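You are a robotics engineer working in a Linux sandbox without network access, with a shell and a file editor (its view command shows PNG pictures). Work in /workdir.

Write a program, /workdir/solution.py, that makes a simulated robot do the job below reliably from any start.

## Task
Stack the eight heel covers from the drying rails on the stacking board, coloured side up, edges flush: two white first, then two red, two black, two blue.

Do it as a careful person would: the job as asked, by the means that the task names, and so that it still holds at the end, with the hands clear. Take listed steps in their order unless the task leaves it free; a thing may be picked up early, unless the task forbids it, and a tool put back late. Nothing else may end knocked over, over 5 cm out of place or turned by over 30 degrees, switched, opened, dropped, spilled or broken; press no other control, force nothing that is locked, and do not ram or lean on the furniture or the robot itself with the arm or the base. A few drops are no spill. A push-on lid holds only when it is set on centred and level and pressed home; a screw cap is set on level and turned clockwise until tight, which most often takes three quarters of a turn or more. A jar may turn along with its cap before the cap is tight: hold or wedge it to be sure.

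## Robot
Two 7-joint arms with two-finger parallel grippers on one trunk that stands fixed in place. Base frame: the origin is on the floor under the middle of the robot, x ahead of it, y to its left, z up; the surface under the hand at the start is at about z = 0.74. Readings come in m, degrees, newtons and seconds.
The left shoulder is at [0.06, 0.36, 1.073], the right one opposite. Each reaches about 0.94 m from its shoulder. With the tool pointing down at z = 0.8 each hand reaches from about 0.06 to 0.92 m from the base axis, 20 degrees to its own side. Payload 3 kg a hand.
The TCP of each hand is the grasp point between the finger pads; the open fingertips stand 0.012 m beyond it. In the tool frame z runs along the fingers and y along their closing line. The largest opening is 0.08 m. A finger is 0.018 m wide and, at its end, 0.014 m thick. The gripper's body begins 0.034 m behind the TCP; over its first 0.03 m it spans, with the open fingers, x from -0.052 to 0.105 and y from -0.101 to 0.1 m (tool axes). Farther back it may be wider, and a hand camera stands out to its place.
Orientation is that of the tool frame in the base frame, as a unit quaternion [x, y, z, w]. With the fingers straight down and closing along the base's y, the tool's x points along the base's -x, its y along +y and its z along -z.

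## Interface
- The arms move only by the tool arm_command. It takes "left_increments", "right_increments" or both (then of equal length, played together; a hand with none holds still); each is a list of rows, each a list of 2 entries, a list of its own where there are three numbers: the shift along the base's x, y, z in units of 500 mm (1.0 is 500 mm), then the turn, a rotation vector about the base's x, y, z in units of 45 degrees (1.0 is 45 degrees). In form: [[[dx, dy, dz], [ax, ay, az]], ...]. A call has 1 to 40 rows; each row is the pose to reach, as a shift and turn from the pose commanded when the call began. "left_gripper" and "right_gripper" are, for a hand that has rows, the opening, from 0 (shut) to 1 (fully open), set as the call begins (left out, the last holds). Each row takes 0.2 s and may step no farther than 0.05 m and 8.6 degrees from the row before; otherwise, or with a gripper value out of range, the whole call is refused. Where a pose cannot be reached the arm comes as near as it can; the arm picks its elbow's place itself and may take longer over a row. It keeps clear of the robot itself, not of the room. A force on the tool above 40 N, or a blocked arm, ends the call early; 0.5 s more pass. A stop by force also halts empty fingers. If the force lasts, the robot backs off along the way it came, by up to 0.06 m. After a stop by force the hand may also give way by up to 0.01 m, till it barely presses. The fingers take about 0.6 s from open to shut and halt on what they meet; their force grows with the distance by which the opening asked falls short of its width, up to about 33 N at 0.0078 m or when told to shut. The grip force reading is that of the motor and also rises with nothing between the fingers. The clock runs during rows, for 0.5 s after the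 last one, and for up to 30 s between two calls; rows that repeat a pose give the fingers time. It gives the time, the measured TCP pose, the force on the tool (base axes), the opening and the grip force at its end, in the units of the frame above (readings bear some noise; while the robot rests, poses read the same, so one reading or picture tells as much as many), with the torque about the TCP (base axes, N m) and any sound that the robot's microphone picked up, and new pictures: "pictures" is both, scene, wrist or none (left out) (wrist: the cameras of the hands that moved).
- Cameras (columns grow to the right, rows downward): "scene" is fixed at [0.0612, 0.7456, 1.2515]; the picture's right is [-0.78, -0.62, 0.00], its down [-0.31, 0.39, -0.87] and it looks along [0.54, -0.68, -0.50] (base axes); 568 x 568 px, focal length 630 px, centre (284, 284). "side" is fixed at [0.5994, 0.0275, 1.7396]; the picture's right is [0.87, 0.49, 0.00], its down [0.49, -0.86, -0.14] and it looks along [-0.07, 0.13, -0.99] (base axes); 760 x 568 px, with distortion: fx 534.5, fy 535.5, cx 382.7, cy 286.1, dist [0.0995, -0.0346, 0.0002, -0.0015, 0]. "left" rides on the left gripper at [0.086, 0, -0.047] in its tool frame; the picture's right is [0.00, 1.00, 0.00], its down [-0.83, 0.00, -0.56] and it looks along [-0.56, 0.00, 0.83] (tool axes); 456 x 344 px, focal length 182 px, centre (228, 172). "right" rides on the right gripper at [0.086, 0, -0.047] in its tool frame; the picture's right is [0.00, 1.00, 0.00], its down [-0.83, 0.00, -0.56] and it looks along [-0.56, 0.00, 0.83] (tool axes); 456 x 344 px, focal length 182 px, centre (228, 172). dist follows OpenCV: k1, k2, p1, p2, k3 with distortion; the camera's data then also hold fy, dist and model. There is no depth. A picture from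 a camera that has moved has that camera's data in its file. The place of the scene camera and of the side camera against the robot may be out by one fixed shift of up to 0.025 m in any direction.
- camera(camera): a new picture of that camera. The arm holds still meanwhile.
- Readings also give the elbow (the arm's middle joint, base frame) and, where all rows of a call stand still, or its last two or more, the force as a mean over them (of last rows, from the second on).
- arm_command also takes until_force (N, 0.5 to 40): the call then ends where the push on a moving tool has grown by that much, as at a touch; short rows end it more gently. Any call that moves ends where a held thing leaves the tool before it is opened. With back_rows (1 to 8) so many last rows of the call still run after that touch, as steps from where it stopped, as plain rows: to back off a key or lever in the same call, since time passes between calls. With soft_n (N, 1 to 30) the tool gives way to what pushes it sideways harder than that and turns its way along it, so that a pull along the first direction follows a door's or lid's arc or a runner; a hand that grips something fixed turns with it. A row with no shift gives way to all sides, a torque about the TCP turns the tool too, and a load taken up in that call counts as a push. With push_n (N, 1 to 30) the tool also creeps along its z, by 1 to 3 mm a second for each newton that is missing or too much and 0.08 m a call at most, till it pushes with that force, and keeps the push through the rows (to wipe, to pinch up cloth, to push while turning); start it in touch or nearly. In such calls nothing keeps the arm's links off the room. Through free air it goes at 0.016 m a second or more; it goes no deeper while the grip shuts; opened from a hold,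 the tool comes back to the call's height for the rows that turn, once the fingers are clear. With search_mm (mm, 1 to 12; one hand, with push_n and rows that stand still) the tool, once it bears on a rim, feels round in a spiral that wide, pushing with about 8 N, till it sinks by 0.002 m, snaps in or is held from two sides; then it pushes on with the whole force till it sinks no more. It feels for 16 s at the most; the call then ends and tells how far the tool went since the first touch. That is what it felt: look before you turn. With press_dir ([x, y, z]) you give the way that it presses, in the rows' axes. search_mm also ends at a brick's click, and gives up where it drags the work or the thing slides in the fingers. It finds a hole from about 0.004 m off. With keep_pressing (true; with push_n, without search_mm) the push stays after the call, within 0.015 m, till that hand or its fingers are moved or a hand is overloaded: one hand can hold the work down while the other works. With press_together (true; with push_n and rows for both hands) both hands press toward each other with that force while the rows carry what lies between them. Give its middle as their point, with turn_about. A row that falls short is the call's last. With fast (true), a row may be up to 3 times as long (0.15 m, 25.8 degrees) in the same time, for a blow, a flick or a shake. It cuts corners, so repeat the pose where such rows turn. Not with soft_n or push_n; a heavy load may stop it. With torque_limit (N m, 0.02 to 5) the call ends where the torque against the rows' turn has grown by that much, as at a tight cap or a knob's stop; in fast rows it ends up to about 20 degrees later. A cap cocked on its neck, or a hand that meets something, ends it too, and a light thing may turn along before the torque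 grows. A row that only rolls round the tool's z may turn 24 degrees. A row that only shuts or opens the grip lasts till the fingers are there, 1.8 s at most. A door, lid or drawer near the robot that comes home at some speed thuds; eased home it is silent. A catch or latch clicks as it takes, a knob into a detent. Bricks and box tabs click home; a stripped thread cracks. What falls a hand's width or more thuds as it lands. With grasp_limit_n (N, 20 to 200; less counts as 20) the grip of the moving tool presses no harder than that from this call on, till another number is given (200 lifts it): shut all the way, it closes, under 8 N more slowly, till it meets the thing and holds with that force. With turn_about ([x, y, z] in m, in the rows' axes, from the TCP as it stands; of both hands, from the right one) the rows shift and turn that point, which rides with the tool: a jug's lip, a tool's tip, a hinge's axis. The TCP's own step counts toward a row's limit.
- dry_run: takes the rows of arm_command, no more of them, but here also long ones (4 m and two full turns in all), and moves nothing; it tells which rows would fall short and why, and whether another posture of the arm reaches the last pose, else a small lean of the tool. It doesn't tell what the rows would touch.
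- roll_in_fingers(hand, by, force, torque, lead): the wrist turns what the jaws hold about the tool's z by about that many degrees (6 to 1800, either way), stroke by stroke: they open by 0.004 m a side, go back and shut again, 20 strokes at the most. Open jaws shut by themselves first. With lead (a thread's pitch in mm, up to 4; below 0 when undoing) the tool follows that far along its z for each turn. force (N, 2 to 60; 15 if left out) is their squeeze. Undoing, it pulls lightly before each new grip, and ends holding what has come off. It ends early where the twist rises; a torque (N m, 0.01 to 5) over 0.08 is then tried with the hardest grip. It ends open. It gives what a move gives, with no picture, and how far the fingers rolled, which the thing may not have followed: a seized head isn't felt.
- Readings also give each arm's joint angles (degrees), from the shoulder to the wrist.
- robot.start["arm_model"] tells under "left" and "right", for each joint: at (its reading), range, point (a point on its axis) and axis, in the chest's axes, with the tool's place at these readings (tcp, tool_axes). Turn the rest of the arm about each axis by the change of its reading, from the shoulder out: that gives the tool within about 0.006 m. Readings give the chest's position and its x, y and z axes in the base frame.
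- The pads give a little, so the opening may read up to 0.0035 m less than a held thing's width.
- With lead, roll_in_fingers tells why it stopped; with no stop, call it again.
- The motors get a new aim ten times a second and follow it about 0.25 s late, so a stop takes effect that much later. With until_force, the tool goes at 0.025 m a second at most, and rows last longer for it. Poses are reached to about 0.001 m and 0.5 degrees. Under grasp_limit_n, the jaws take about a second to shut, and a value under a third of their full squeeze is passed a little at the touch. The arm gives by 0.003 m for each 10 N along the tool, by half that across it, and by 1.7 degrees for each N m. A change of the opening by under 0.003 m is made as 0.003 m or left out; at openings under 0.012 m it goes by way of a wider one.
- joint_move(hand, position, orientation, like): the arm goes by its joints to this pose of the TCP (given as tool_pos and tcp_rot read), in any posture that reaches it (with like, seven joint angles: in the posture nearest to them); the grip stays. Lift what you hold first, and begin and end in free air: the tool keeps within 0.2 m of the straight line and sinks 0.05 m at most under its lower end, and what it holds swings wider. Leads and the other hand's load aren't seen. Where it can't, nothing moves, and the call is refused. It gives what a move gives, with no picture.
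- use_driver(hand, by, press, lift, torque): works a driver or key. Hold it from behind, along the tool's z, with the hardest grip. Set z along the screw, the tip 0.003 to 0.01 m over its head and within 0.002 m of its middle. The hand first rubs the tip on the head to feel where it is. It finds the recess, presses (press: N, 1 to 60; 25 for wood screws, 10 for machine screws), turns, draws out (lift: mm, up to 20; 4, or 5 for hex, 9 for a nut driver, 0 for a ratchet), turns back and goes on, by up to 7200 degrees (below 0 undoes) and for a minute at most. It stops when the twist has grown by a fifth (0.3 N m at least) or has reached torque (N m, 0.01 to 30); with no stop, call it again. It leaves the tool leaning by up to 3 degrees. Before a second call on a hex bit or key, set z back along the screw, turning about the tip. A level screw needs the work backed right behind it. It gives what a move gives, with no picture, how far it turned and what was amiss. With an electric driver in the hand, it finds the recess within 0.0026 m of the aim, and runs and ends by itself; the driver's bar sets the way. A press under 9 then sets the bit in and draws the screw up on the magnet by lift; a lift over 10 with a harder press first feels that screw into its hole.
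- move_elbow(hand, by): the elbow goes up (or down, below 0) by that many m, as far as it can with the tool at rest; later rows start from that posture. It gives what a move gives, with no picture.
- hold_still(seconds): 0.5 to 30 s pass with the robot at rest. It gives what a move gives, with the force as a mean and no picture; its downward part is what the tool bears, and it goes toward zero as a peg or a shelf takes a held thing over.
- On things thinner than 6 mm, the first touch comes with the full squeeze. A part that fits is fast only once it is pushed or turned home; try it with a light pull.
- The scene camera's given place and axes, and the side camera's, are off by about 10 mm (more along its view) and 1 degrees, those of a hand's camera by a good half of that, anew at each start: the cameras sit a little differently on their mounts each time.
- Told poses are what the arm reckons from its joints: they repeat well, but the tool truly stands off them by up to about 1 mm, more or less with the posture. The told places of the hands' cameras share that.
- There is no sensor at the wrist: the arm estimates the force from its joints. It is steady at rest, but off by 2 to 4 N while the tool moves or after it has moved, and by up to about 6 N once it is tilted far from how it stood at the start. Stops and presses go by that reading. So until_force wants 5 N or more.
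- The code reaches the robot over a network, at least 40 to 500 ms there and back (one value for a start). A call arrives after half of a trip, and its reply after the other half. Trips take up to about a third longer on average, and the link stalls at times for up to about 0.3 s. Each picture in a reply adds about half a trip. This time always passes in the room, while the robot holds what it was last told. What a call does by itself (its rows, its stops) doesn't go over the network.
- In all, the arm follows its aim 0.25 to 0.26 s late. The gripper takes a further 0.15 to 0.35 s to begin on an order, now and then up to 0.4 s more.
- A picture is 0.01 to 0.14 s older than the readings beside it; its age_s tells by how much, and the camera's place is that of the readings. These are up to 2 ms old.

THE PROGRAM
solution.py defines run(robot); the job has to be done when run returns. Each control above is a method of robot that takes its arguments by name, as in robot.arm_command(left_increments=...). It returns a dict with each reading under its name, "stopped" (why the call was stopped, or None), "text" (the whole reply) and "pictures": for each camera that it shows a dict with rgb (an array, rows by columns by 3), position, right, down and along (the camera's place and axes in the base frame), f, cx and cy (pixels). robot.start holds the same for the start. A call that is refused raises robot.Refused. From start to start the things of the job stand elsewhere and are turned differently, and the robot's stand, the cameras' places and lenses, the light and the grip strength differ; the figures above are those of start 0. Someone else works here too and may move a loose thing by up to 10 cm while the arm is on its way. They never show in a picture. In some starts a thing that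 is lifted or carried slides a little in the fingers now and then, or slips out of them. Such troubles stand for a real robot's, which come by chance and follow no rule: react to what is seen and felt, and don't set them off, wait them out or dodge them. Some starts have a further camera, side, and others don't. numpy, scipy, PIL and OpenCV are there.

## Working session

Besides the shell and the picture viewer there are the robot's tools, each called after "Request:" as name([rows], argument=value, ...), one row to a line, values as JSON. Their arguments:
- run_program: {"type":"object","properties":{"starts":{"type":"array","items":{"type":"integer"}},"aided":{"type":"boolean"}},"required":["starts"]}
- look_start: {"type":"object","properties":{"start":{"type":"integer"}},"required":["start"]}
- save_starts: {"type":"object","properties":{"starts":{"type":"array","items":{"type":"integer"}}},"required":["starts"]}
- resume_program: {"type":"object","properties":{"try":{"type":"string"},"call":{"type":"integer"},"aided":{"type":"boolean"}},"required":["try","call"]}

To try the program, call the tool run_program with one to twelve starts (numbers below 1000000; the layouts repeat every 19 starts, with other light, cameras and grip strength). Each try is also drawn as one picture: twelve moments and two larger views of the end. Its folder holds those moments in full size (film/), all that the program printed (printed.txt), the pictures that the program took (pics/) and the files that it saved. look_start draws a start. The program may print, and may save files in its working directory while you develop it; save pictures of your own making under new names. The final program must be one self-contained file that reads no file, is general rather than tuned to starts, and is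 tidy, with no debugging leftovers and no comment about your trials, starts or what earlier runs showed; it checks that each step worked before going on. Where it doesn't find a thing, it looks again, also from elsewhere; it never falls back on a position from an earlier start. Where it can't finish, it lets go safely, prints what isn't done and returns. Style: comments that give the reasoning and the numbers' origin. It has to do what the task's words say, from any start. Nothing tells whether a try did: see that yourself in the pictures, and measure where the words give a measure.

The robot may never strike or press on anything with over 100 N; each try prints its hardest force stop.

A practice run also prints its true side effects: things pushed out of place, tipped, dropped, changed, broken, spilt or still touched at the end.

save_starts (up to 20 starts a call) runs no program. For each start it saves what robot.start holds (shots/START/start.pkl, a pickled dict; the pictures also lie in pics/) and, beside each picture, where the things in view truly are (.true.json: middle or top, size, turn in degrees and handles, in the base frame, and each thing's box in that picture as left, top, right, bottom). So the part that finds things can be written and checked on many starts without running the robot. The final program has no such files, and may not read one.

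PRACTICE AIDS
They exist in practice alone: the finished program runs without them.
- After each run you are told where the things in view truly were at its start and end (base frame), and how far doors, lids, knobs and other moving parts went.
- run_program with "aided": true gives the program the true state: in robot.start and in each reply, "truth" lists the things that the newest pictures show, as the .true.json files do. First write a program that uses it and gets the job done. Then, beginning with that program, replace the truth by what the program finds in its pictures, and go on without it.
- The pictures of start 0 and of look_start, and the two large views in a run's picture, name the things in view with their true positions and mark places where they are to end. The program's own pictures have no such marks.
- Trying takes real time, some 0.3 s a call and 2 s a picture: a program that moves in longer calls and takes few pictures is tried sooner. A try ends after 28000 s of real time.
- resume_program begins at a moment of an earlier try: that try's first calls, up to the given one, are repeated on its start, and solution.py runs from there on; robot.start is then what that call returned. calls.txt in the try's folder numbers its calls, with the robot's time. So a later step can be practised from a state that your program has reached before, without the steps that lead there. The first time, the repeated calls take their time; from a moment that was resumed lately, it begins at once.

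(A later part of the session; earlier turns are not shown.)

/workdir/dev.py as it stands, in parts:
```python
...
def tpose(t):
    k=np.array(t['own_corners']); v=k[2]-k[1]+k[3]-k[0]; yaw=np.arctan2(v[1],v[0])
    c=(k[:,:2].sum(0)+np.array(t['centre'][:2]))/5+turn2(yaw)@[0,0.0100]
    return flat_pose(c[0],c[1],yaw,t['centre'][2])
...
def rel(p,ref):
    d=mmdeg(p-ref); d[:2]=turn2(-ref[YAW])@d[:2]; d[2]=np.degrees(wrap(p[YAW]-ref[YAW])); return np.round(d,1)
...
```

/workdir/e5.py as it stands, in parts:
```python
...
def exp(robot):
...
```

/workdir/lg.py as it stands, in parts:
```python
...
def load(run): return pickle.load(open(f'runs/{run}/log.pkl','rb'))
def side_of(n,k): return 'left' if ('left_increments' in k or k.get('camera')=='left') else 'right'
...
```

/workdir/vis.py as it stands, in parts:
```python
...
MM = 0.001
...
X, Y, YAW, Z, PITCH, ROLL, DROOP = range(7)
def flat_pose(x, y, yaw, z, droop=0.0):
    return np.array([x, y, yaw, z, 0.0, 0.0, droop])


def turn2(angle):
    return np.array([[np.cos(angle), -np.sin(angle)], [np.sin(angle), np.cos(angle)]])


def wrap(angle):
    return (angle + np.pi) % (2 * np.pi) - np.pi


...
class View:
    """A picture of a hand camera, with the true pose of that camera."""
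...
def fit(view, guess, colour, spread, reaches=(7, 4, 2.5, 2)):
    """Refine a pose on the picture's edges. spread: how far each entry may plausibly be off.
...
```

View /workdir/v.png

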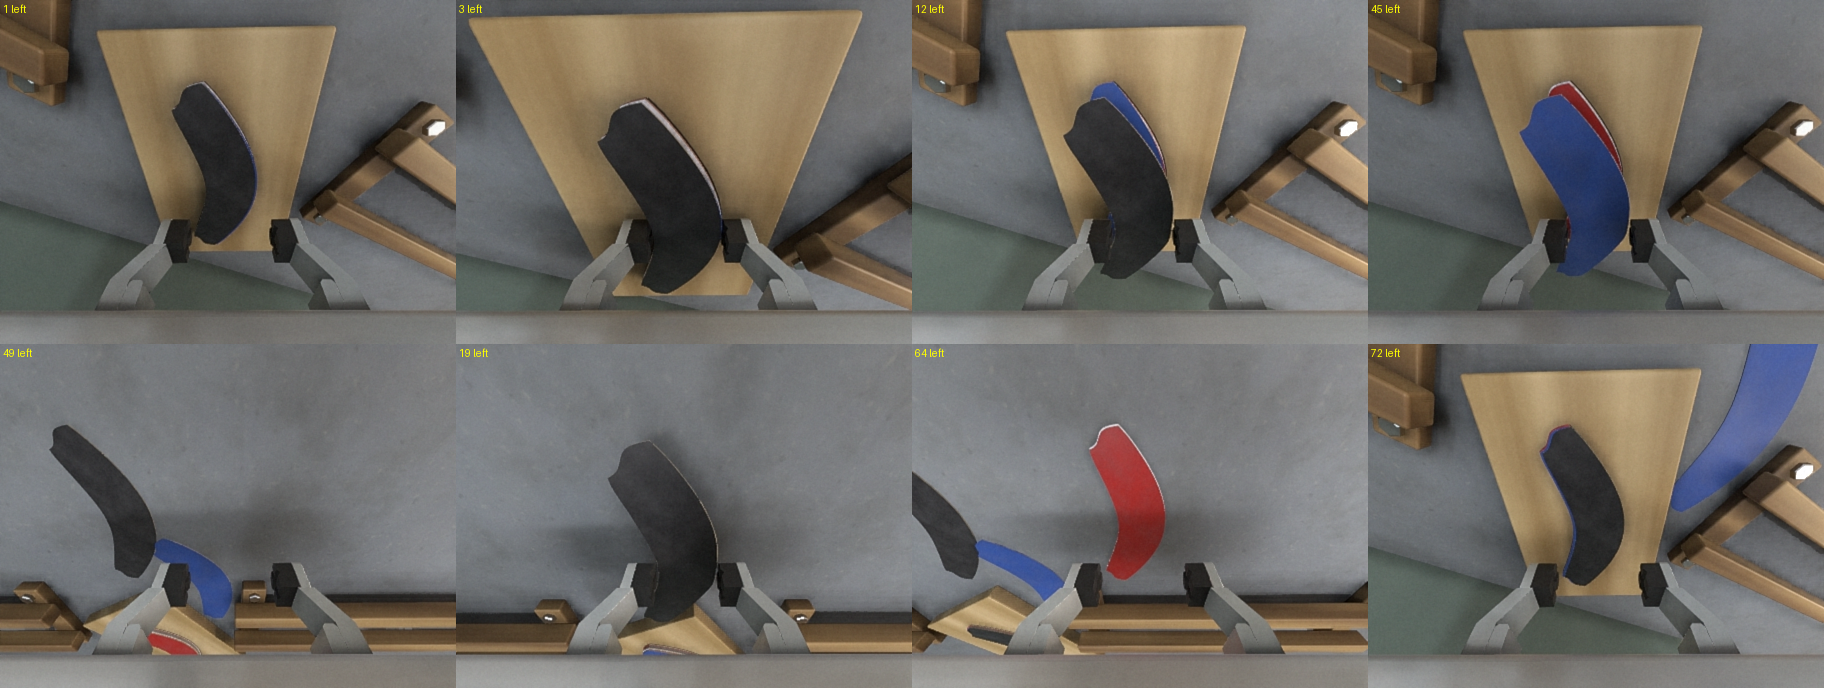

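```bash
cd /workdir; cat > t_hand.py <<'E'
import vis
from vis import *
from lg import load, side_of
exec(open('dev.py').read().split('def setup')[0])
np.set_printoptions(precision=1,suppress=True,linewidth=170)
M={'007_start16':{'right':[-0.65,1.96,6.43,1.31,7.94,-4.19],'left':[0.75,1.09,-5.27,-6.58,13.59,-1.86]},'007_start3':{'right':[-3.73,-2.39,0.11,-1.53,11.46,8.48],'left':[-0.1,6.2,-9.78,-0.94,-8.32,12.68]}}
def pp(pose,points):
    u,v=points.T
    z=pose[Z]+pose[PITCH]*u+pose[ROLL]*v-pose[DROOP]*(u/0.071)**2
    w=np.exp(-(u/W)**2)
    z=z+B*w
    points=np.c_[u,v*(1-S*w)]
    flat=points*np.sqrt(np.clip(1-pose[[PITCH,ROLL]]**2,0.1,1))
    return np.c_[flat@turn2(pose[YAW]).T+pose[:2],z]
vis.place_points=pp
data=[]
for run in M:
    L=load(run); col=None
    for l in open(f'runs/{run}/notes.txt'):
        w=l.split(); i=int(w[0][1:-1])
        if w[1]=='---': col=w[3]; gap=w[4]; depth=float(w[5])
        if w[1] in('over',) and gap!='38':
            n,k,o=L[i]; s=side_of(n,k); v=View(o,s,np.array(M[run][s])*MM)
            t=[t for t in o['truth'] if t['name']=='heel cover' and t['centre'][2]>0.79][0]
            tp=tpose(t); yaw=(v.tool*Rot.from_quat([0,1,0,0]).inv()).as_rotvec()[2]
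            yaw+=np.pi*round(wrap(tp[YAW]-yaw)/np.pi)
            data.append((v,col,flat_pose(*v.tcp[:2],yaw,v.tcp[2]-0.012+depth*MM-0.003),tp,run[-2:],s[0],gap))
for W,B,S in ((0.025,0.003,0.04),(0.015,0.003,0.05),(0.015,0.004,0.05),(0.02,0.0,0.0)):
    E=[]
    for v,col,g,tp,*x in data:
        p,q=fit(v,g,col,[.004,.004,.06,.003,.08,.08,.003],(14,8,4,2.5))
        E.append(np.r_[rel(p,g),q*10,rel(tp,g)[:3]])
        if W==0.015 and B==0.003: print(x,col,E[-1])
    E=np.array(E); print(W,B,S,E.mean(0),E.std(0),(E[:,:3]-E[:,8:]).std(0))
E
python t_hand.py
```

```text
0.025 0.003 0.04 [ 0.1  0.4  0.4  0.5  0.3 -4.1  2.1  5.5  0.6  0.4  0.1] [0.5 0.4 0.8 0.6 2.  1.6 1.  0.4 0.8 0.3 1. ] [0.6 0.6 0.6]
['16', 'r', '37'] white [-0.   0.6 -1.3 -0.  -2.6 -6.2  4.8  4.7  0.2  0.3 -0.9]
['16', 'r', '37'] red [-0.4  0.2  0.3  0.1 -1.2 -4.3  1.3  5.5 -0.5  0.1 -0.5]
['16', 'r', '36'] blue [ 0.7  0.4  0.3  0.9 -1.1 -4.9  2.2  5.4  1.2  0.2 -0.7]
['16', 'l', '37'] white [-0.   0.1 -0.7  1.2 -5.  -5.3  0.5  4.4 -0.3  0.3 -0.9]
['16', 'l', '37'] red [-0.3 -0.1  0.1  0.6 -0.1 -1.8  3.2  5.8 -0.3  0.3 -1.2]
['16', 'l', '35'] blue [ 0.3  0.1 -0.1  0.2  0.5 -5.8  1.1  5.3  0.3  0.6 -0.9]
['16', 'l', '37'] black [-0.1 -0.7  0.6 -0.1  1.2 -0.   2.2  5.8 -0.2  0.5 -0.9]
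['t3', 'r', '37'] white [-0.3  0.9  0.8  2.2  1.3 -3.   2.9  5.5  0.8 -0.2  0.7]
['t3', 'r', '37'] red [-0.9  0.5  0.8  1.6  1.1 -2.2  3.1  5.6 -0.2  0.2  0.9]
['t3', 'r', '36'] blue [-0.3  0.5  0.6  1.5  1.3 -3.6  1.8  5.1  0.7  0.2  1. ]
['t3', 'l', '37'] white [-0.3  0.3  0.7  1.9  1.1 -3.7  2.7  5.8  1.2  0.8  1.1]
['t3', 'l', '37'] red [ 1.   0.3  0.8  1.5  1.8 -2.9  3.1  5.5  2.1  0.7  0.9]
['t3', 'l', '35'] blue [ 0.3  0.2  0.6  0.2  1.2 -5.9  0.7  5.2  1.6  0.8  1.6]
['t3', 'l', '37'] black [ 0.7 -0.1  0.3  1.5  1.3 -0.7  2.9  5.8  1.5  0.6  1.2]
0.015 0.003 0.05 [ 0.   0.2  0.3  1.   0.1 -3.6  2.3  5.4  0.6  0.4  0.1] [0.5 0.4 0.6 0.7 1.9 1.9 1.1 0.4 0.8 0.3 1. ] [0.6 0.6 0.8]
0.015 0.004 0.05 [ 0.   0.2  0.3  0.9  0.1 -3.6  2.3  5.4  0.6  0.4  0.1] [0.5 0.4 0.6 0.7 1.9 1.9 1.1 0.4 0.8 0.3 1. ] [0.6 0.6 0.8]
0.02 0.0 0.0 [-0.   0.2  0.2  0.9 -0.  -3.6  2.3  5.4  0.6  0.4  0.1] [0.5 0.4 0.7 0.9 1.9 2.2 1.3 0.4 0.8 0.3 1. ] [0.6 0.6 0.9]
```

```bash
cd /workdir && ls && cat vis.py
```

```text
arm.py
ba.pkl
ba.py
blue.npy
dev.py
e2.py
e3.py
e4.py
e5.py
lg.py
lib0.py
m_left.png
m_right.png
m_scene.png
mm.py
mont.py
pics
runs
shape0.py
shots
solution.py
start0
summ.py
t_hand.py
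t_search.py
v.png
vis.py
z1.png
import cv2
import numpy as np
from scipy.interpolate import CubicSpline
from scipy.ndimage import gaussian_filter1d
from scipy.optimize import least_squares
from scipy.spatial.transform import Rotation as Rot

MM = 0.001


def cover_outline():
    """Points and outward normals of a cover's edge, measured from close pictures.

    The cover's own frame: x along its length, y toward the bulging edge, origin in
    the middle of the waist, where the fingers take it.
    """
    def arc(x, y, at):
        curve = CubicSpline(np.r_[-np.array(x[:0:-1]), x], np.r_[y[:0:-1], y])
        return np.c_[at, curve(at)]

    outer = arc([0, 12, 24, 36, 48, 60, 71], [19.1, 18.2, 15.0, 10.1, 3.5, -4.8, -14.2],
                np.linspace(1.2, 69.0, 26))
    end = [[70.4, -19.5], [69.7, -21.6], [68.8, -23.5], [66.6, -25.9], [63.3, -27.6], [60.0, -29.5],
           [58.4, -31.5]]
    inner = arc([0, 9, 18, 28, 38, 48, 57], [-18.4, -19.2, -21.1, -23.8, -27.3, -31.0, -33.5],
                np.linspace(55.0, 1.2, 20))
    points = np.vstack([outer, end, inner])
    along = np.vstack([np.gradient(np.array(part), axis=0) for part in (outer, end, inner)])
    normals = along[:, ::-1] * [-1, 1] / np.linalg.norm(along, axis=1, keepdims=True)
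    return np.vstack([points, points[::-1] * [-1, 1]]) * MM, np.vstack([normals, normals[::-1] * [-1, 1]])


EDGE, NORMAL = cover_outline()
MIDLINE = np.array([[x, 0.5 - 0.0062 * x * x] for x in np.linspace(-55, 55, 23)]) * MM

# A pose is [x, y, yaw, z, pitch, roll, droop]: the last three are the slopes along and
# across the cover and how far its tips hang down.
X, Y, YAW, Z, PITCH, ROLL, DROOP = range(7)


def flat_pose(x, y, yaw, z, droop=0.0):
    return np.array([x, y, yaw, z, 0.0, 0.0, droop])


def turn2(angle):
    return np.array([[np.cos(angle), -np.sin(angle)], [np.sin(angle), np.cos(angle)]])


def wrap(angle):
    return (angle + np.pi) % (2 * np.pi) - np.pi


def place_points(pose, points):
    """Base-frame places of points given in the cover's own frame."""
    u, v = points.T
    z = pose[Z] + pose[PITCH] * u + pose[ROLL] * v - pose[DROOP] * (u / 0.071) ** 2
    flat = points * np.sqrt(np.clip(1 - pose[[PITCH, ROLL]] ** 2, 0.1, 1))
    return np.c_[flat @ turn2(pose[YAW]).T + pose[:2], z]


def mismatch(a, b):
    """How far the edge of a cover at pose a lies from that at pose b at most, seen from above."""
    return np.linalg.norm(EDGE @ (turn2(a[YAW]) - turn2(b[YAW])).T + a[:2] - b[:2], axis=1).max()


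class View:
    """A picture of a hand camera, with the true pose of that camera."""

    def __init__(self, reply, side, mount):
        picture = reply["pictures"][side]
        self.rgb = picture["rgb"].astype(np.float32)
        self.f = np.array([picture["f"], picture.get("fy", picture["f"])])
        self.centre = np.array([picture["cx"], picture["cy"]]) - 0.5  # pixel middles count from 0
        self.told_place = np.array(picture["position"])
        self.told_axes = Rot.from_matrix(np.array([picture[k] for k in ("right", "down", "along")]).T)
        self.tcp = np.array(reply[side + "_tool_pos"])
        self.tool = Rot.from_quat(reply[side + "_tcp_rot"])
        self.gap = reply[side + "_finger_gap"]
        self.set_mount(mount)

    def set_mount(self, mount):
        """mount: the shift and the rotation vector by which the camera sits off, in its own axes."""
        self.place = self.told_place + self.told_axes.apply(mount[:3])
        self.axes = (self.told_axes * Rot.from_rotvec(mount[3:])).as_matrix()

    def project(self, points):
        seen = (points - self.place) @ self.axes
        return seen[..., :2] / np.maximum(seen[..., 2:], 0.005) * self.f + self.centre

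    def clear(self):
        """1 where the picture shows the room, 0 on the fingers and at the picture's rim."""
        mask = np.zeros(self.rgb.shape[:2], np.uint8)
        mask[2:-2, 2:-2] = 1
        for sign in (-1, 1):
            for z0, z1, outer in ((0.013, -0.011, 0.015), (-0.010, -0.04, 0.030)):
                corners = [[x, sign * (self.gap / 2 + y), z] for x in (-0.011, 0.011)
                           for z, ys in ((z0, (-0.002, 0.015)), (z1, (-0.002, outer))) for y in ys]
                pixels = self.project(self.tcp + self.tool.apply(corners))
                cv2.fillConvexPoly(mask, cv2.convexHull(np.round(pixels).astype(np.int32)), 0)
        return mask

    def sample(self, pixels, image=None, how=cv2.INTER_CUBIC):
        pixels = np.clip(np.atleast_3d(pixels.T).T, -9999, 9999).astype(np.float32)
        return cv2.remap(self.rgb if image is None else image, pixels[..., 0], pixels[..., 1], how)

    def from_above(self, z, centre, half, cell):
        """The plane at height z as seen from straight above: picture, valid cells, x and y of the cells."""
        xs, ys = (np.arange(c - h, c + h, cell) for c, h in zip(centre, half))
        gx, gy = np.meshgrid(xs, ys)
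        pixels = self.project(np.dstack([gx, gy, np.full_like(gx, z)]))
        return self.sample(pixels, how=cv2.INTER_LINEAR), self.sample(pixels, self.clear(), cv2.INTER_NEAREST), xs, ys


def search(view, z, centre, half, most=8):
    """Rough poses of all cover-shaped contours at height z, best first, with scores up to 1.

    Only the direction of edges counts, so any colour on any ground is found, the drawn line too.
    """
    cell = 1.5 * MM
    top, valid, xs, ys = view.from_above(z, centre, np.array(half) + 0.075, cell)
    top = cv2.GaussianBlur(np.log(top + 20), (0, 0), 0.7)
    gx, gy = cv2.Sobel(top, cv2.CV_32F, 1, 0) / 8, cv2.Sobel(top, cv2.CV_32F, 0, 1) / 8
    xx, yy, xy = (cv2.GaussianBlur(m.sum(2), (0, 0), 0.8) for m in (gx * gx, gy * gy, gx * gy))
    weight = cv2.erode(valid, np.ones((5, 5), np.uint8)) / (xx + yy + 0.03 ** 2)
    field = [cv2.GaussianBlur(m * weight, (0, 0), 1.0) for m in (xx - yy, 2 * xy)]
    best = np.full(valid.shape, -1.0, np.float32)
    best_yaw = np.zeros(valid.shape)
    r = int(0.075 / cell) + 1
    for yaw in np.radians(np.arange(0, 360, 3)):
        col, row = (np.round(EDGE @ turn2(yaw).T / cell).astype(int) + r).T
        doubled = 2 * (np.arctan2(NORMAL[:, 1], NORMAL[:, 0]) + yaw)
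        score = 0
        for part, wanted in zip(field, (np.cos(doubled), np.sin(doubled))):
            kernel = np.zeros((2 * r + 1, 2 * r + 1), np.float32)
            np.add.at(kernel, (row, col), wanted / len(EDGE))
            score = score + cv2.filter2D(part, -1, kernel, borderType=cv2.BORDER_CONSTANT)
        best_yaw[score > best] = yaw
        best = np.maximum(best, score)
    best[:r - 1], best[1 - r:], best[:, :r - 1], best[:, 1 - r:] = -1, -1, -1, -1
    found = []
    while len(found) < most and best.max() > 0.25:
        row, col = np.unravel_index(best.argmax(), best.shape)
        found.append((float(best[row, col]), flat_pose(xs[col], ys[row], wrap(best_yaw[row, col]), z)))
        cv2.circle(best, (int(col), int(row)), int(0.02 / cell), -1, -1)
    return found


def colour_at(view, pose):
    """The name of the colour inside a contour; "wood" also stands for a cover's tan back."""
    pixels = view.project(place_points(pose, MIDLINE))
    seen = view.sample(pixels, view.clear(), cv2.INTER_NEAREST).ravel() > 0
    if seen.sum() < 6:
        return None
    r, g, b = np.median(view.sample(pixels).reshape(-1, 3)[seen], axis=0) + 1
    if r > 1.6 * g:
        return "red"
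    if b > 1.45 * r:
        return "blue"
    if r > 1.2 * b and g > 70:
        return "wood"
    return "white" if g > 120 else "black"


def find_edges(view, pose, colour, reach):
    """Where the edge (for "wood": the drawn line) lies within reach pixels of where the pose puts it.

    Gives the indices of the outline points that were seen, their pixels and the edge's normals there.
    """
    at = view.project(place_points(pose, EDGE))
    ahead = view.project(place_points(pose, EDGE + NORMAL[:, ::-1] * [-1e-4, 1e-4])) - at
    outward = view.project(place_points(pose, EDGE + NORMAL * 1e-4)) - at
    normal = ahead[:, ::-1] * [-1, 1] / (np.linalg.norm(ahead, axis=1, keepdims=True) + 1e-12)
    normal *= np.sign((normal * outward).sum(1, keepdims=True))
    step = 0.25
    offsets = np.arange(-reach - 2, reach + 2.01, step)
    pixels = at[:, None] + offsets[None, :, None] * normal[:, None]
    tangent = normal[:, None, ::-1] * [-1, 1]
    profile = sum(view.sample(pixels + k * tangent) for k in (-1, 0, 1)) / 3  # averaged against grain
    r, g, b = np.moveaxis(profile, 2, 0)
    if colour == "wood":
        strength = gaussian_filter1d(r + g, 4, axis=1, order=2) * 3
    elif colour == "black":
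        strength = np.linalg.norm(gaussian_filter1d(profile, 3, axis=1, order=1), axis=2)
        strength /= 1 + (np.maximum.accumulate(r + g + b - np.median((r + g + b)[:, :6], axis=1)[:, None], 1) / 150) ** 2
    else:
        # Each measure is high on that leather, and low on wood, bench and the other leathers.
        measure = {"red": r - g - np.abs(g - b), "blue": b - (r + g) / 2, "white": b}[colour]
        strength = -gaussian_filter1d(measure, 3, axis=1, order=1)
    strength[:, :7] = strength[:, -7:] = 0
    rows = np.arange(len(at))
    k = (strength * np.exp(-0.5 * (offsets / reach) ** 2)).argmax(1).clip(2, len(offsets) - 3)
    for _ in range(2):  # climb to the very peak, which the weighting shifts a little
        k = (k + np.argmax([strength[rows, k + d] for d in (-1, 0, 1)], axis=0) - 1).clip(2, len(offsets) - 3)
    left, peak, right = (strength[rows, k + d] for d in (-1, 0, 1))
    offset = offsets[k] + step * np.clip(0.5 * (left - right) / np.minimum(left - 2 * peak + right, -1e-9), -1, 1)
    visible = view.sample(pixels[:, ::4], view.clear(), cv2.INTER_NEAREST).min(1) > 0
    good = visible & (peak > 0.7) & (np.abs(offset) < reach)
    return np.flatnonzero(good), (at + offset[:, None] * normal)[good], normal[good]


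def edge_errors(view, pose, edges, swell=0.0):
    index, pixels, normals = edges
    return ((view.project(place_points(pose, EDGE[index])) - pixels) * normals).sum(1) + swell


def fit(view, guess, colour, spread, reaches=(7, 4, 2.5, 2)):
    """Refine a pose on the picture's edges. spread: how far each entry may plausibly be off.

    Gives the pose and the share of the outline that agrees with it within a pixel.
    """
    spread = np.r_[spread, 0.3]  # the last unknown: by how many pixels glare swells the contour
    shift = np.zeros(8)
    for reach in reaches:
        edges = find_edges(view, guess + (shift * spread)[:7], colour, reach)
        if len(edges[0]) < 20:
            return guess, 0.0
        scale = max(0.3, reach / 6)

        def residuals(s):
            e = edge_errors(view, guess + (s * spread)[:7], edges, s[7] * spread[7]) / scale
            return np.r_[np.sign(e) * np.sqrt(np.log1p(e * e)), s]  # Cauchy loss: stray edges count little

        shift = least_squares(residuals, shift, method="lm", x_scale=1.0, diff_step=None, max_nfev=200).x
    pose = guess + (shift * spread)[:7]
    return pose, float((np.abs(edge_errors(view, pose, edges, shift[7] * spread[7])) < 1.0).sum() / len(EDGE))
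```

```bash
cd /workdir && cat arm.py dev.py e4.py && cat lg.py mm.py
```

```text
DOWN = Rot.from_quat([0, 1, 0, 0])
TIP = 0.012           # the fingertips stand this far beyond the TCP


def pointing_down(yaw):
    return Rot.from_euler("z", yaw) * DOWN


class Hand:
    """One arm, always with its fingers straight down, and its camera."""

    def __init__(self, robot, side):
        self.robot, self.side = robot, side
        self.sign = 1 if side == "left" else -1
        self.mount = np.zeros(6)
        self.reply = robot.start
        self.yaw = 0.0  # not wrapped: it also tells which way round the wrist is wound
        self.take_measured_pose()

    @property
    def measured(self):
        return np.array(self.reply[self.side + "_tool_pos"])

    @property
    def measured_turn(self):
        return Rot.from_quat(self.reply[self.side + "_tcp_rot"])

    @property
    def gap(self):
        return self.reply[self.side + "_finger_gap"]

    def take_measured_pose(self):
        self.place, self.turn = self.measured, self.measured_turn
        self.yaw += (self.turn * pointing_down(self.yaw).inv()).as_rotvec()[2]

    def send(self, places, turns, gap=None, **options):
        """Play rows given as poses in the base frame."""
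        rows = [[((p - self.place) / 0.5).tolist(), ((r * self.turn.inv()).as_rotvec(degrees=True) / 45).tolist()]
                for p, r in zip(places, turns)]
        options[self.side + "_increments"] = rows
        if gap is not None:
            options[self.side + "_gripper"] = gap / 0.08
        self.reply = self.robot.arm_command(**options)
        self.place, self.turn = places[-1], turns[-1]

    def move(self, place, yaw=None, step=0.035, rest=0, gap=None, **options):
        """Go in a straight line, easing in and out. Tells whether the hand got there."""
        place, yaw = np.array(place, float), self.yaw if yaw is None else yaw
        start, start_yaw = self.place, self.yaw
        lean = (self.turn * pointing_down(start_yaw).inv()).as_rotvec()
        # The eased path is up to pi/2 times as fast as its mean; a row may turn by 8.6 degrees.
        count = max(np.linalg.norm(place - start) / step, abs(yaw - start_yaw) / np.radians(8))
        count = max(1, int(np.ceil(count * np.pi / 2)))
        shares = np.r_[0.5 - 0.5 * np.cos(np.pi * np.arange(1, count + 1) / count), np.ones(rest)]
        for first in range(0, len(shares), 30):
            part = shares[first:first + 30]
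            last = first + 30 >= len(shares)
            self.send([start + s * (place - start) for s in part],
                      [Rot.from_rotvec(lean * (1 - s)) * pointing_down(start_yaw + s * (yaw - start_yaw)) for s in part],
                      gap, **(options if last else {}))
            self.yaw = start_yaw + part[-1] * (yaw - start_yaw)
            off_turn = (self.measured_turn * self.turn.inv()).magnitude()
            if self.reply["stopped"] or np.linalg.norm(self.measured - self.place) > 0.003 or off_turn > 0.03:
                self.take_measured_pose()  # after a stop or a short row, the robot counts from where it is
                return False
        return True

    def set_gap(self, gap, **options):
        self.send([self.place], [self.turn], gap, **options)

    def look(self, place=None, yaw=None, **options):
        """A picture from rest; the rows that stand still let the picture's age do no harm."""
        self.move(self.place if place is None else place, yaw, rest=2, pictures="wrist", **options)
        if self.side not in self.reply["pictures"]:
            self.reply = self.robot.camera(camera=self.side)
        return View(self.reply, self.side, self.mount)


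def calibrate(views, guess):
    """The camera's true mount, from views of the drawn outline, whose height is known.

    Gives the mount, the outline's pose and the worst view's share of agreeing edge.
    """
    spread = np.array([0.006] * 3 + [0.012] * 3)  # what the data sheet allows the mount
    # First fit each view on its own, since the told camera poses are too far off for a joint start.
    edges = []
    for view in views:
        rough = [p for _, p in search(view, guess[Z], guess[:2], (0.03, 0.03), 4)]
        fits = [fit(view, p, "wood", [0.01, 0.01, 0.1, 0.01, 0.02, 0.02, 1e-6], (9, 6, 4, 2.5)) for p in rough]
        if not fits:
            return np.zeros(6), guess, 0.0
        edges.append(find_edges(view, max(fits, key=lambda f: f[1])[0], "wood", 2))

    def errors(x):
        for view in views:
            view.set_mount(x[:6] * spread)
        pose = guess + np.r_[x[6:9] * 0.01, np.zeros(4)]
        return pose, [edge_errors(view, pose, e) for view, e in zip(views, edges)]

    x = least_squares(lambda x: np.r_[np.concatenate(errors(x)[1]) / 0.4, x[:6]], np.zeros(9), loss="soft_l1").x
    pose, left_over = errors(x)
    return x[:6] * spread, pose, min((np.abs(e) < 1.0).sum() / len(EDGE) for e in left_over)

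import pickle
class Logged:
    def __init__(s,r): s._r=r; s.log=[('start',{},r.start)]; s.start=r.start; s.Refused=r.Refused; s.notes=[]
    def __getattr__(s,n):
        f=getattr(s._r,n)
        def g(**k):
            o=f(**k); s.log.append((n,k,o)); return o
        return g
    def note(s,*a):
        s.notes.append(f'[{len(s.log)-1}] '+' '.join(np.array2string(x,precision=2,suppress_small=True,max_line_width=200) if isinstance(x,np.ndarray) else str(x) for x in a))
    def save(s):
        pickle.dump(s.log,open('log.pkl','wb')); open('notes.txt','w').write('\n'.join(s.notes)+'\n')
def mmdeg(p): return np.array(p)*[1e3,1e3,57.296,1e3,57.296,57.296,1e3]
def near(o,p):
    t=[t for t in o.get('truth',[]) if t['name']=='heel cover']
    if not t: return None
    t=min(t,key=lambda t:np.linalg.norm(np.array(t['centre'])-p)); return t['centre'],t['own_corners'],t['top_z'],t['lies_open']
def tpose(t):
    k=np.array(t['own_corners']); v=k[2]-k[1]+k[3]-k[0]; yaw=np.arctan2(v[1],v[0])
    c=(k[:,:2].sum(0)+np.array(t['centre'][:2]))/5+turn2(yaw)@[0,0.0100]
    return flat_pose(c[0],c[1],yaw,t['centre'][2])
def desc(o,ref,top=False):
    t=[t for t in o.get('truth',[]) if t['name']=='heel cover' and np.linalg.norm(np.array(t['centre'][:2])-ref[:2])<0.035]
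    if not t: return None
    t=max(t,key=lambda t:t['centre'][2]+np.mean(np.array(t['own_corners'])[:,2])); p=tpose(t); d=turn2(-ref[YAW])@(p[:2]-ref[:2])*1e3
    return f"T({d[0]:.1f},{d[1]:.1f},{np.degrees(wrap(p[YAW]-ref[YAW])):.1f}) z{np.round((np.r_[t['centre'][2],np.array(t['own_corners'])[:,2]]-ref[Z])*1e3).astype(int)}"
def rel(p,ref):
    d=mmdeg(p-ref); d[:2]=turn2(-ref[YAW])@d[:2]; d[2]=np.degrees(wrap(p[YAW]-ref[YAW])); return np.round(d,1)
def setup(robot):
    N=robot.note
    T=robot.start['truth']
    cs=sorted([t['centre'] for t in T if t['name']=='heel cover'],key=lambda c:c[1])
    b=[t for t in T if t['name']=='stacking board'][0]
    H={s:Hand(robot,s) for s in ('right','left')}
    def park(h):
        h.move([*h.place[:2],max(h.place[2],0.86)]); h.move([cs[0][0]-0.03,b['centre'][1]+h.sign*0.36,0.92],0)
    for h in H.values(): park(h)
    for h in H.values():
        c=np.array(b['centre'][:2]); 
        v=h.look([c[0],c[1],0.9],0)
        g=search(v,0.755,c,(0.03,0.03))[0][1]
        g[Z]=0.7552
        vs=[v]+[h.look([g[0]+dx,g[1]+dy,z],np.radians(yaw)) for dx,dy,z,yaw in ((0.01,0.04,0.81,0),(-0.02,0.01,0.82,55),(-0.02,-0.01,0.82,-55),(0.01,-0.04,0.81,0))]
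        h.mount,h.target,q=calibrate(vs,g); N('cal',h.side,h.mount*1e3,mmdeg(h.target),q)
        park(h)
    return H,cs,park
def run(robot):
    robot=Logged(robot)
    try: exp(robot)
    finally: robot.save()
def exp(robot):
    N=robot.note
    H,cs,park=setup(robot)
    order=[(3,'white'),(1,'red'),(0,'blue'),(2,'black'),(6,'white'),(7,'red'),(5,'blue'),(4,'black')]
    par=[(37,3),(37,3),(36,3),(38,3),(37,2),(37,4),(35,3),(37,3)]
    for n,((i,col),(gap,depth)) in enumerate(zip(order,par)):
        h=H['right' if i<4 else 'left']; tg=h.target
        flip=abs(tg[YAW])>np.pi/2
        g=flat_pose(cs[i][0],cs[i][1]+0.0105,0,0.7712,0.0015)
        v=h.look([g[0],g[1],0.825],0,gap=0.05)
        p,q=fit(v,g,col,[.004,.004,.05,.002,.01,.01,.001]); N('---',n,col,gap,depth,'pick',rel(p,g),round(q,2))
        if flip:
            h.move([p[0],p[1],0.7706+TIP-depth*MM],p[YAW],step=0.015,rest=2)
            h.set_gap(gap*MM)
            h.move([p[0],p[1],0.815],step=0.012)
            h.look(None,-h.sign*np.pi/1.033); g[YAW]=np.pi; g[Z]=0.815-TIP+depth*MM; N('turned',desc(h.reply,g))
            h.move([p[0],p[1],0.7706+TIP-depth*MM],step=0.012,rest=1,pictures='wrist'); g[Z]=0.7712; N('on rails',desc(h.reply,g))
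            h.set_gap(0.05)
            v=h.look([g[0],g[1],0.825],-h.sign*np.pi if 0 else h.yaw)
            v=h.look([g[0],g[1],0.825],0)
            p,q=fit(v,g,col,[.004,.004,.1,.002,.01,.01,.001],(14,9,5,3,2)); N('repick',rel(p,g),round(q,2),desc(h.reply,g))
        y0=wrap(p[YAW]-np.pi*flip)
        h.move([p[0],p[1],0.7706+TIP-depth*MM],y0,step=0.015,rest=2); at=h.measured
        h.set_gap(gap*MM,pictures='wrist'); N('closed',h.gap,np.round((at[:2]-p[:2])*1e3,1),desc(h.reply,p))
        v=h.look([p[0],p[1],0.815],step=0.012); g2=p.copy(); g2[Z]=0.815-TIP+depth*MM; N('lifted',desc(h.reply,g2))
        y1=y0+wrap(tg[YAW]-p[YAW])/1.033
        v=h.look([tg[0],tg[1],0.815],y1); g2=tg.copy(); g2[Z]=0.815-TIP+depth*MM; N('over',desc(h.reply,g2))
        g=tg.copy(); g[Z]=0.755+(n+1)*0.0012
        h.move([tg[0],tg[1],0.755+n*0.0012+TIP+0.0005],step=0.012,rest=2,pictures='wrist'); N('down',np.round((h.measured-h.place)*1e3,1),desc(h.reply,g))
        h.set_gap(0.046)
        v=h.look([tg[0],tg[1],0.81],step=0.015)
        p,q=fit(v,g,col,[.004,.004,.05,.002,.005,.005,.0005]); N('placed',rel(p,g),round(q,2),desc(h.reply,g))
        if n==3: park(h)
    park(h)
import pickle,sys,numpy as np
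from scipy.spatial.transform import Rotation as Rot
from PIL import Image,ImageDraw
def load(run): return pickle.load(open(f'runs/{run}/log.pkl','rb'))
def side_of(n,k): return 'left' if ('left_increments' in k or k.get('camera')=='left') else 'right'
def show(run,ids,cols=4,sc=1.0,crop=None,out='v.png'):
    L=load(run); ims=[]
    for i in ids:
        n,k,o=L[i]; s=side_of(n,k)
        if s not in o['pictures']: continue
        im=Image.fromarray(o['pictures'][s]['rgb'])
        if crop: im=im.crop(crop)
        im=im.resize((int(im.width*sc),int(im.height*sc)),Image.LANCZOS); ImageDraw.Draw(im).text((3,3),f'{i} {s}',fill=(255,255,0)); ims.append(im)
    w,h=ims[0].size; M=Image.new('RGB',(w*cols,h*((len(ims)+cols-1)//cols)))
    for i,im in enumerate(ims): M.paste(im,((i%cols)*w,(i//cols)*h))
    M.save(out)
def calls(run,a,b):
    L=load(run)
    for i in range(a,min(b,len(L))):
        n,k,o=L[i]; s=side_of(n,k); e=(Rot.from_quat(o[s+'_tcp_rot'])*Rot.from_quat([0,1,0,0]).inv()).as_euler('zyx',degrees=True)
        print(i,o['clock'],s,len(k.get(s+'_increments',[])),np.round(np.array(o[s+'_tool_pos'])*1e3,1),np.round(e,1),o[s+'_finger_gap'],o[s+'_joint angles'][6],o[s+'_ft_force'],(o['stopped'] or '')[:90])
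import sys,glob
from PIL import Image,ImageDraw
# mm.py out ncols scale files...
out,n,sc=sys.argv[1],int(sys.argv[2]),float(sys.argv[3]); fs=sys.argv[4:]
ims=[Image.open(f).convert('RGB') for f in fs]
ims=[i.resize((int(i.width*sc),int(i.height*sc)),Image.LANCZOS) for i in ims]
w=max(i.width for i in ims);h=max(i.height for i in ims)
M=Image.new('RGB',(w*n,h*((len(ims)+n-1)//n)))
for i,im in enumerate(ims):
    ImageDraw.Draw(im).text((3,3),fs[i].split('/')[-1],fill=(255,255,0)); M.paste(im,((i%n)*w,(i//n)*h))
M.save(out)
```

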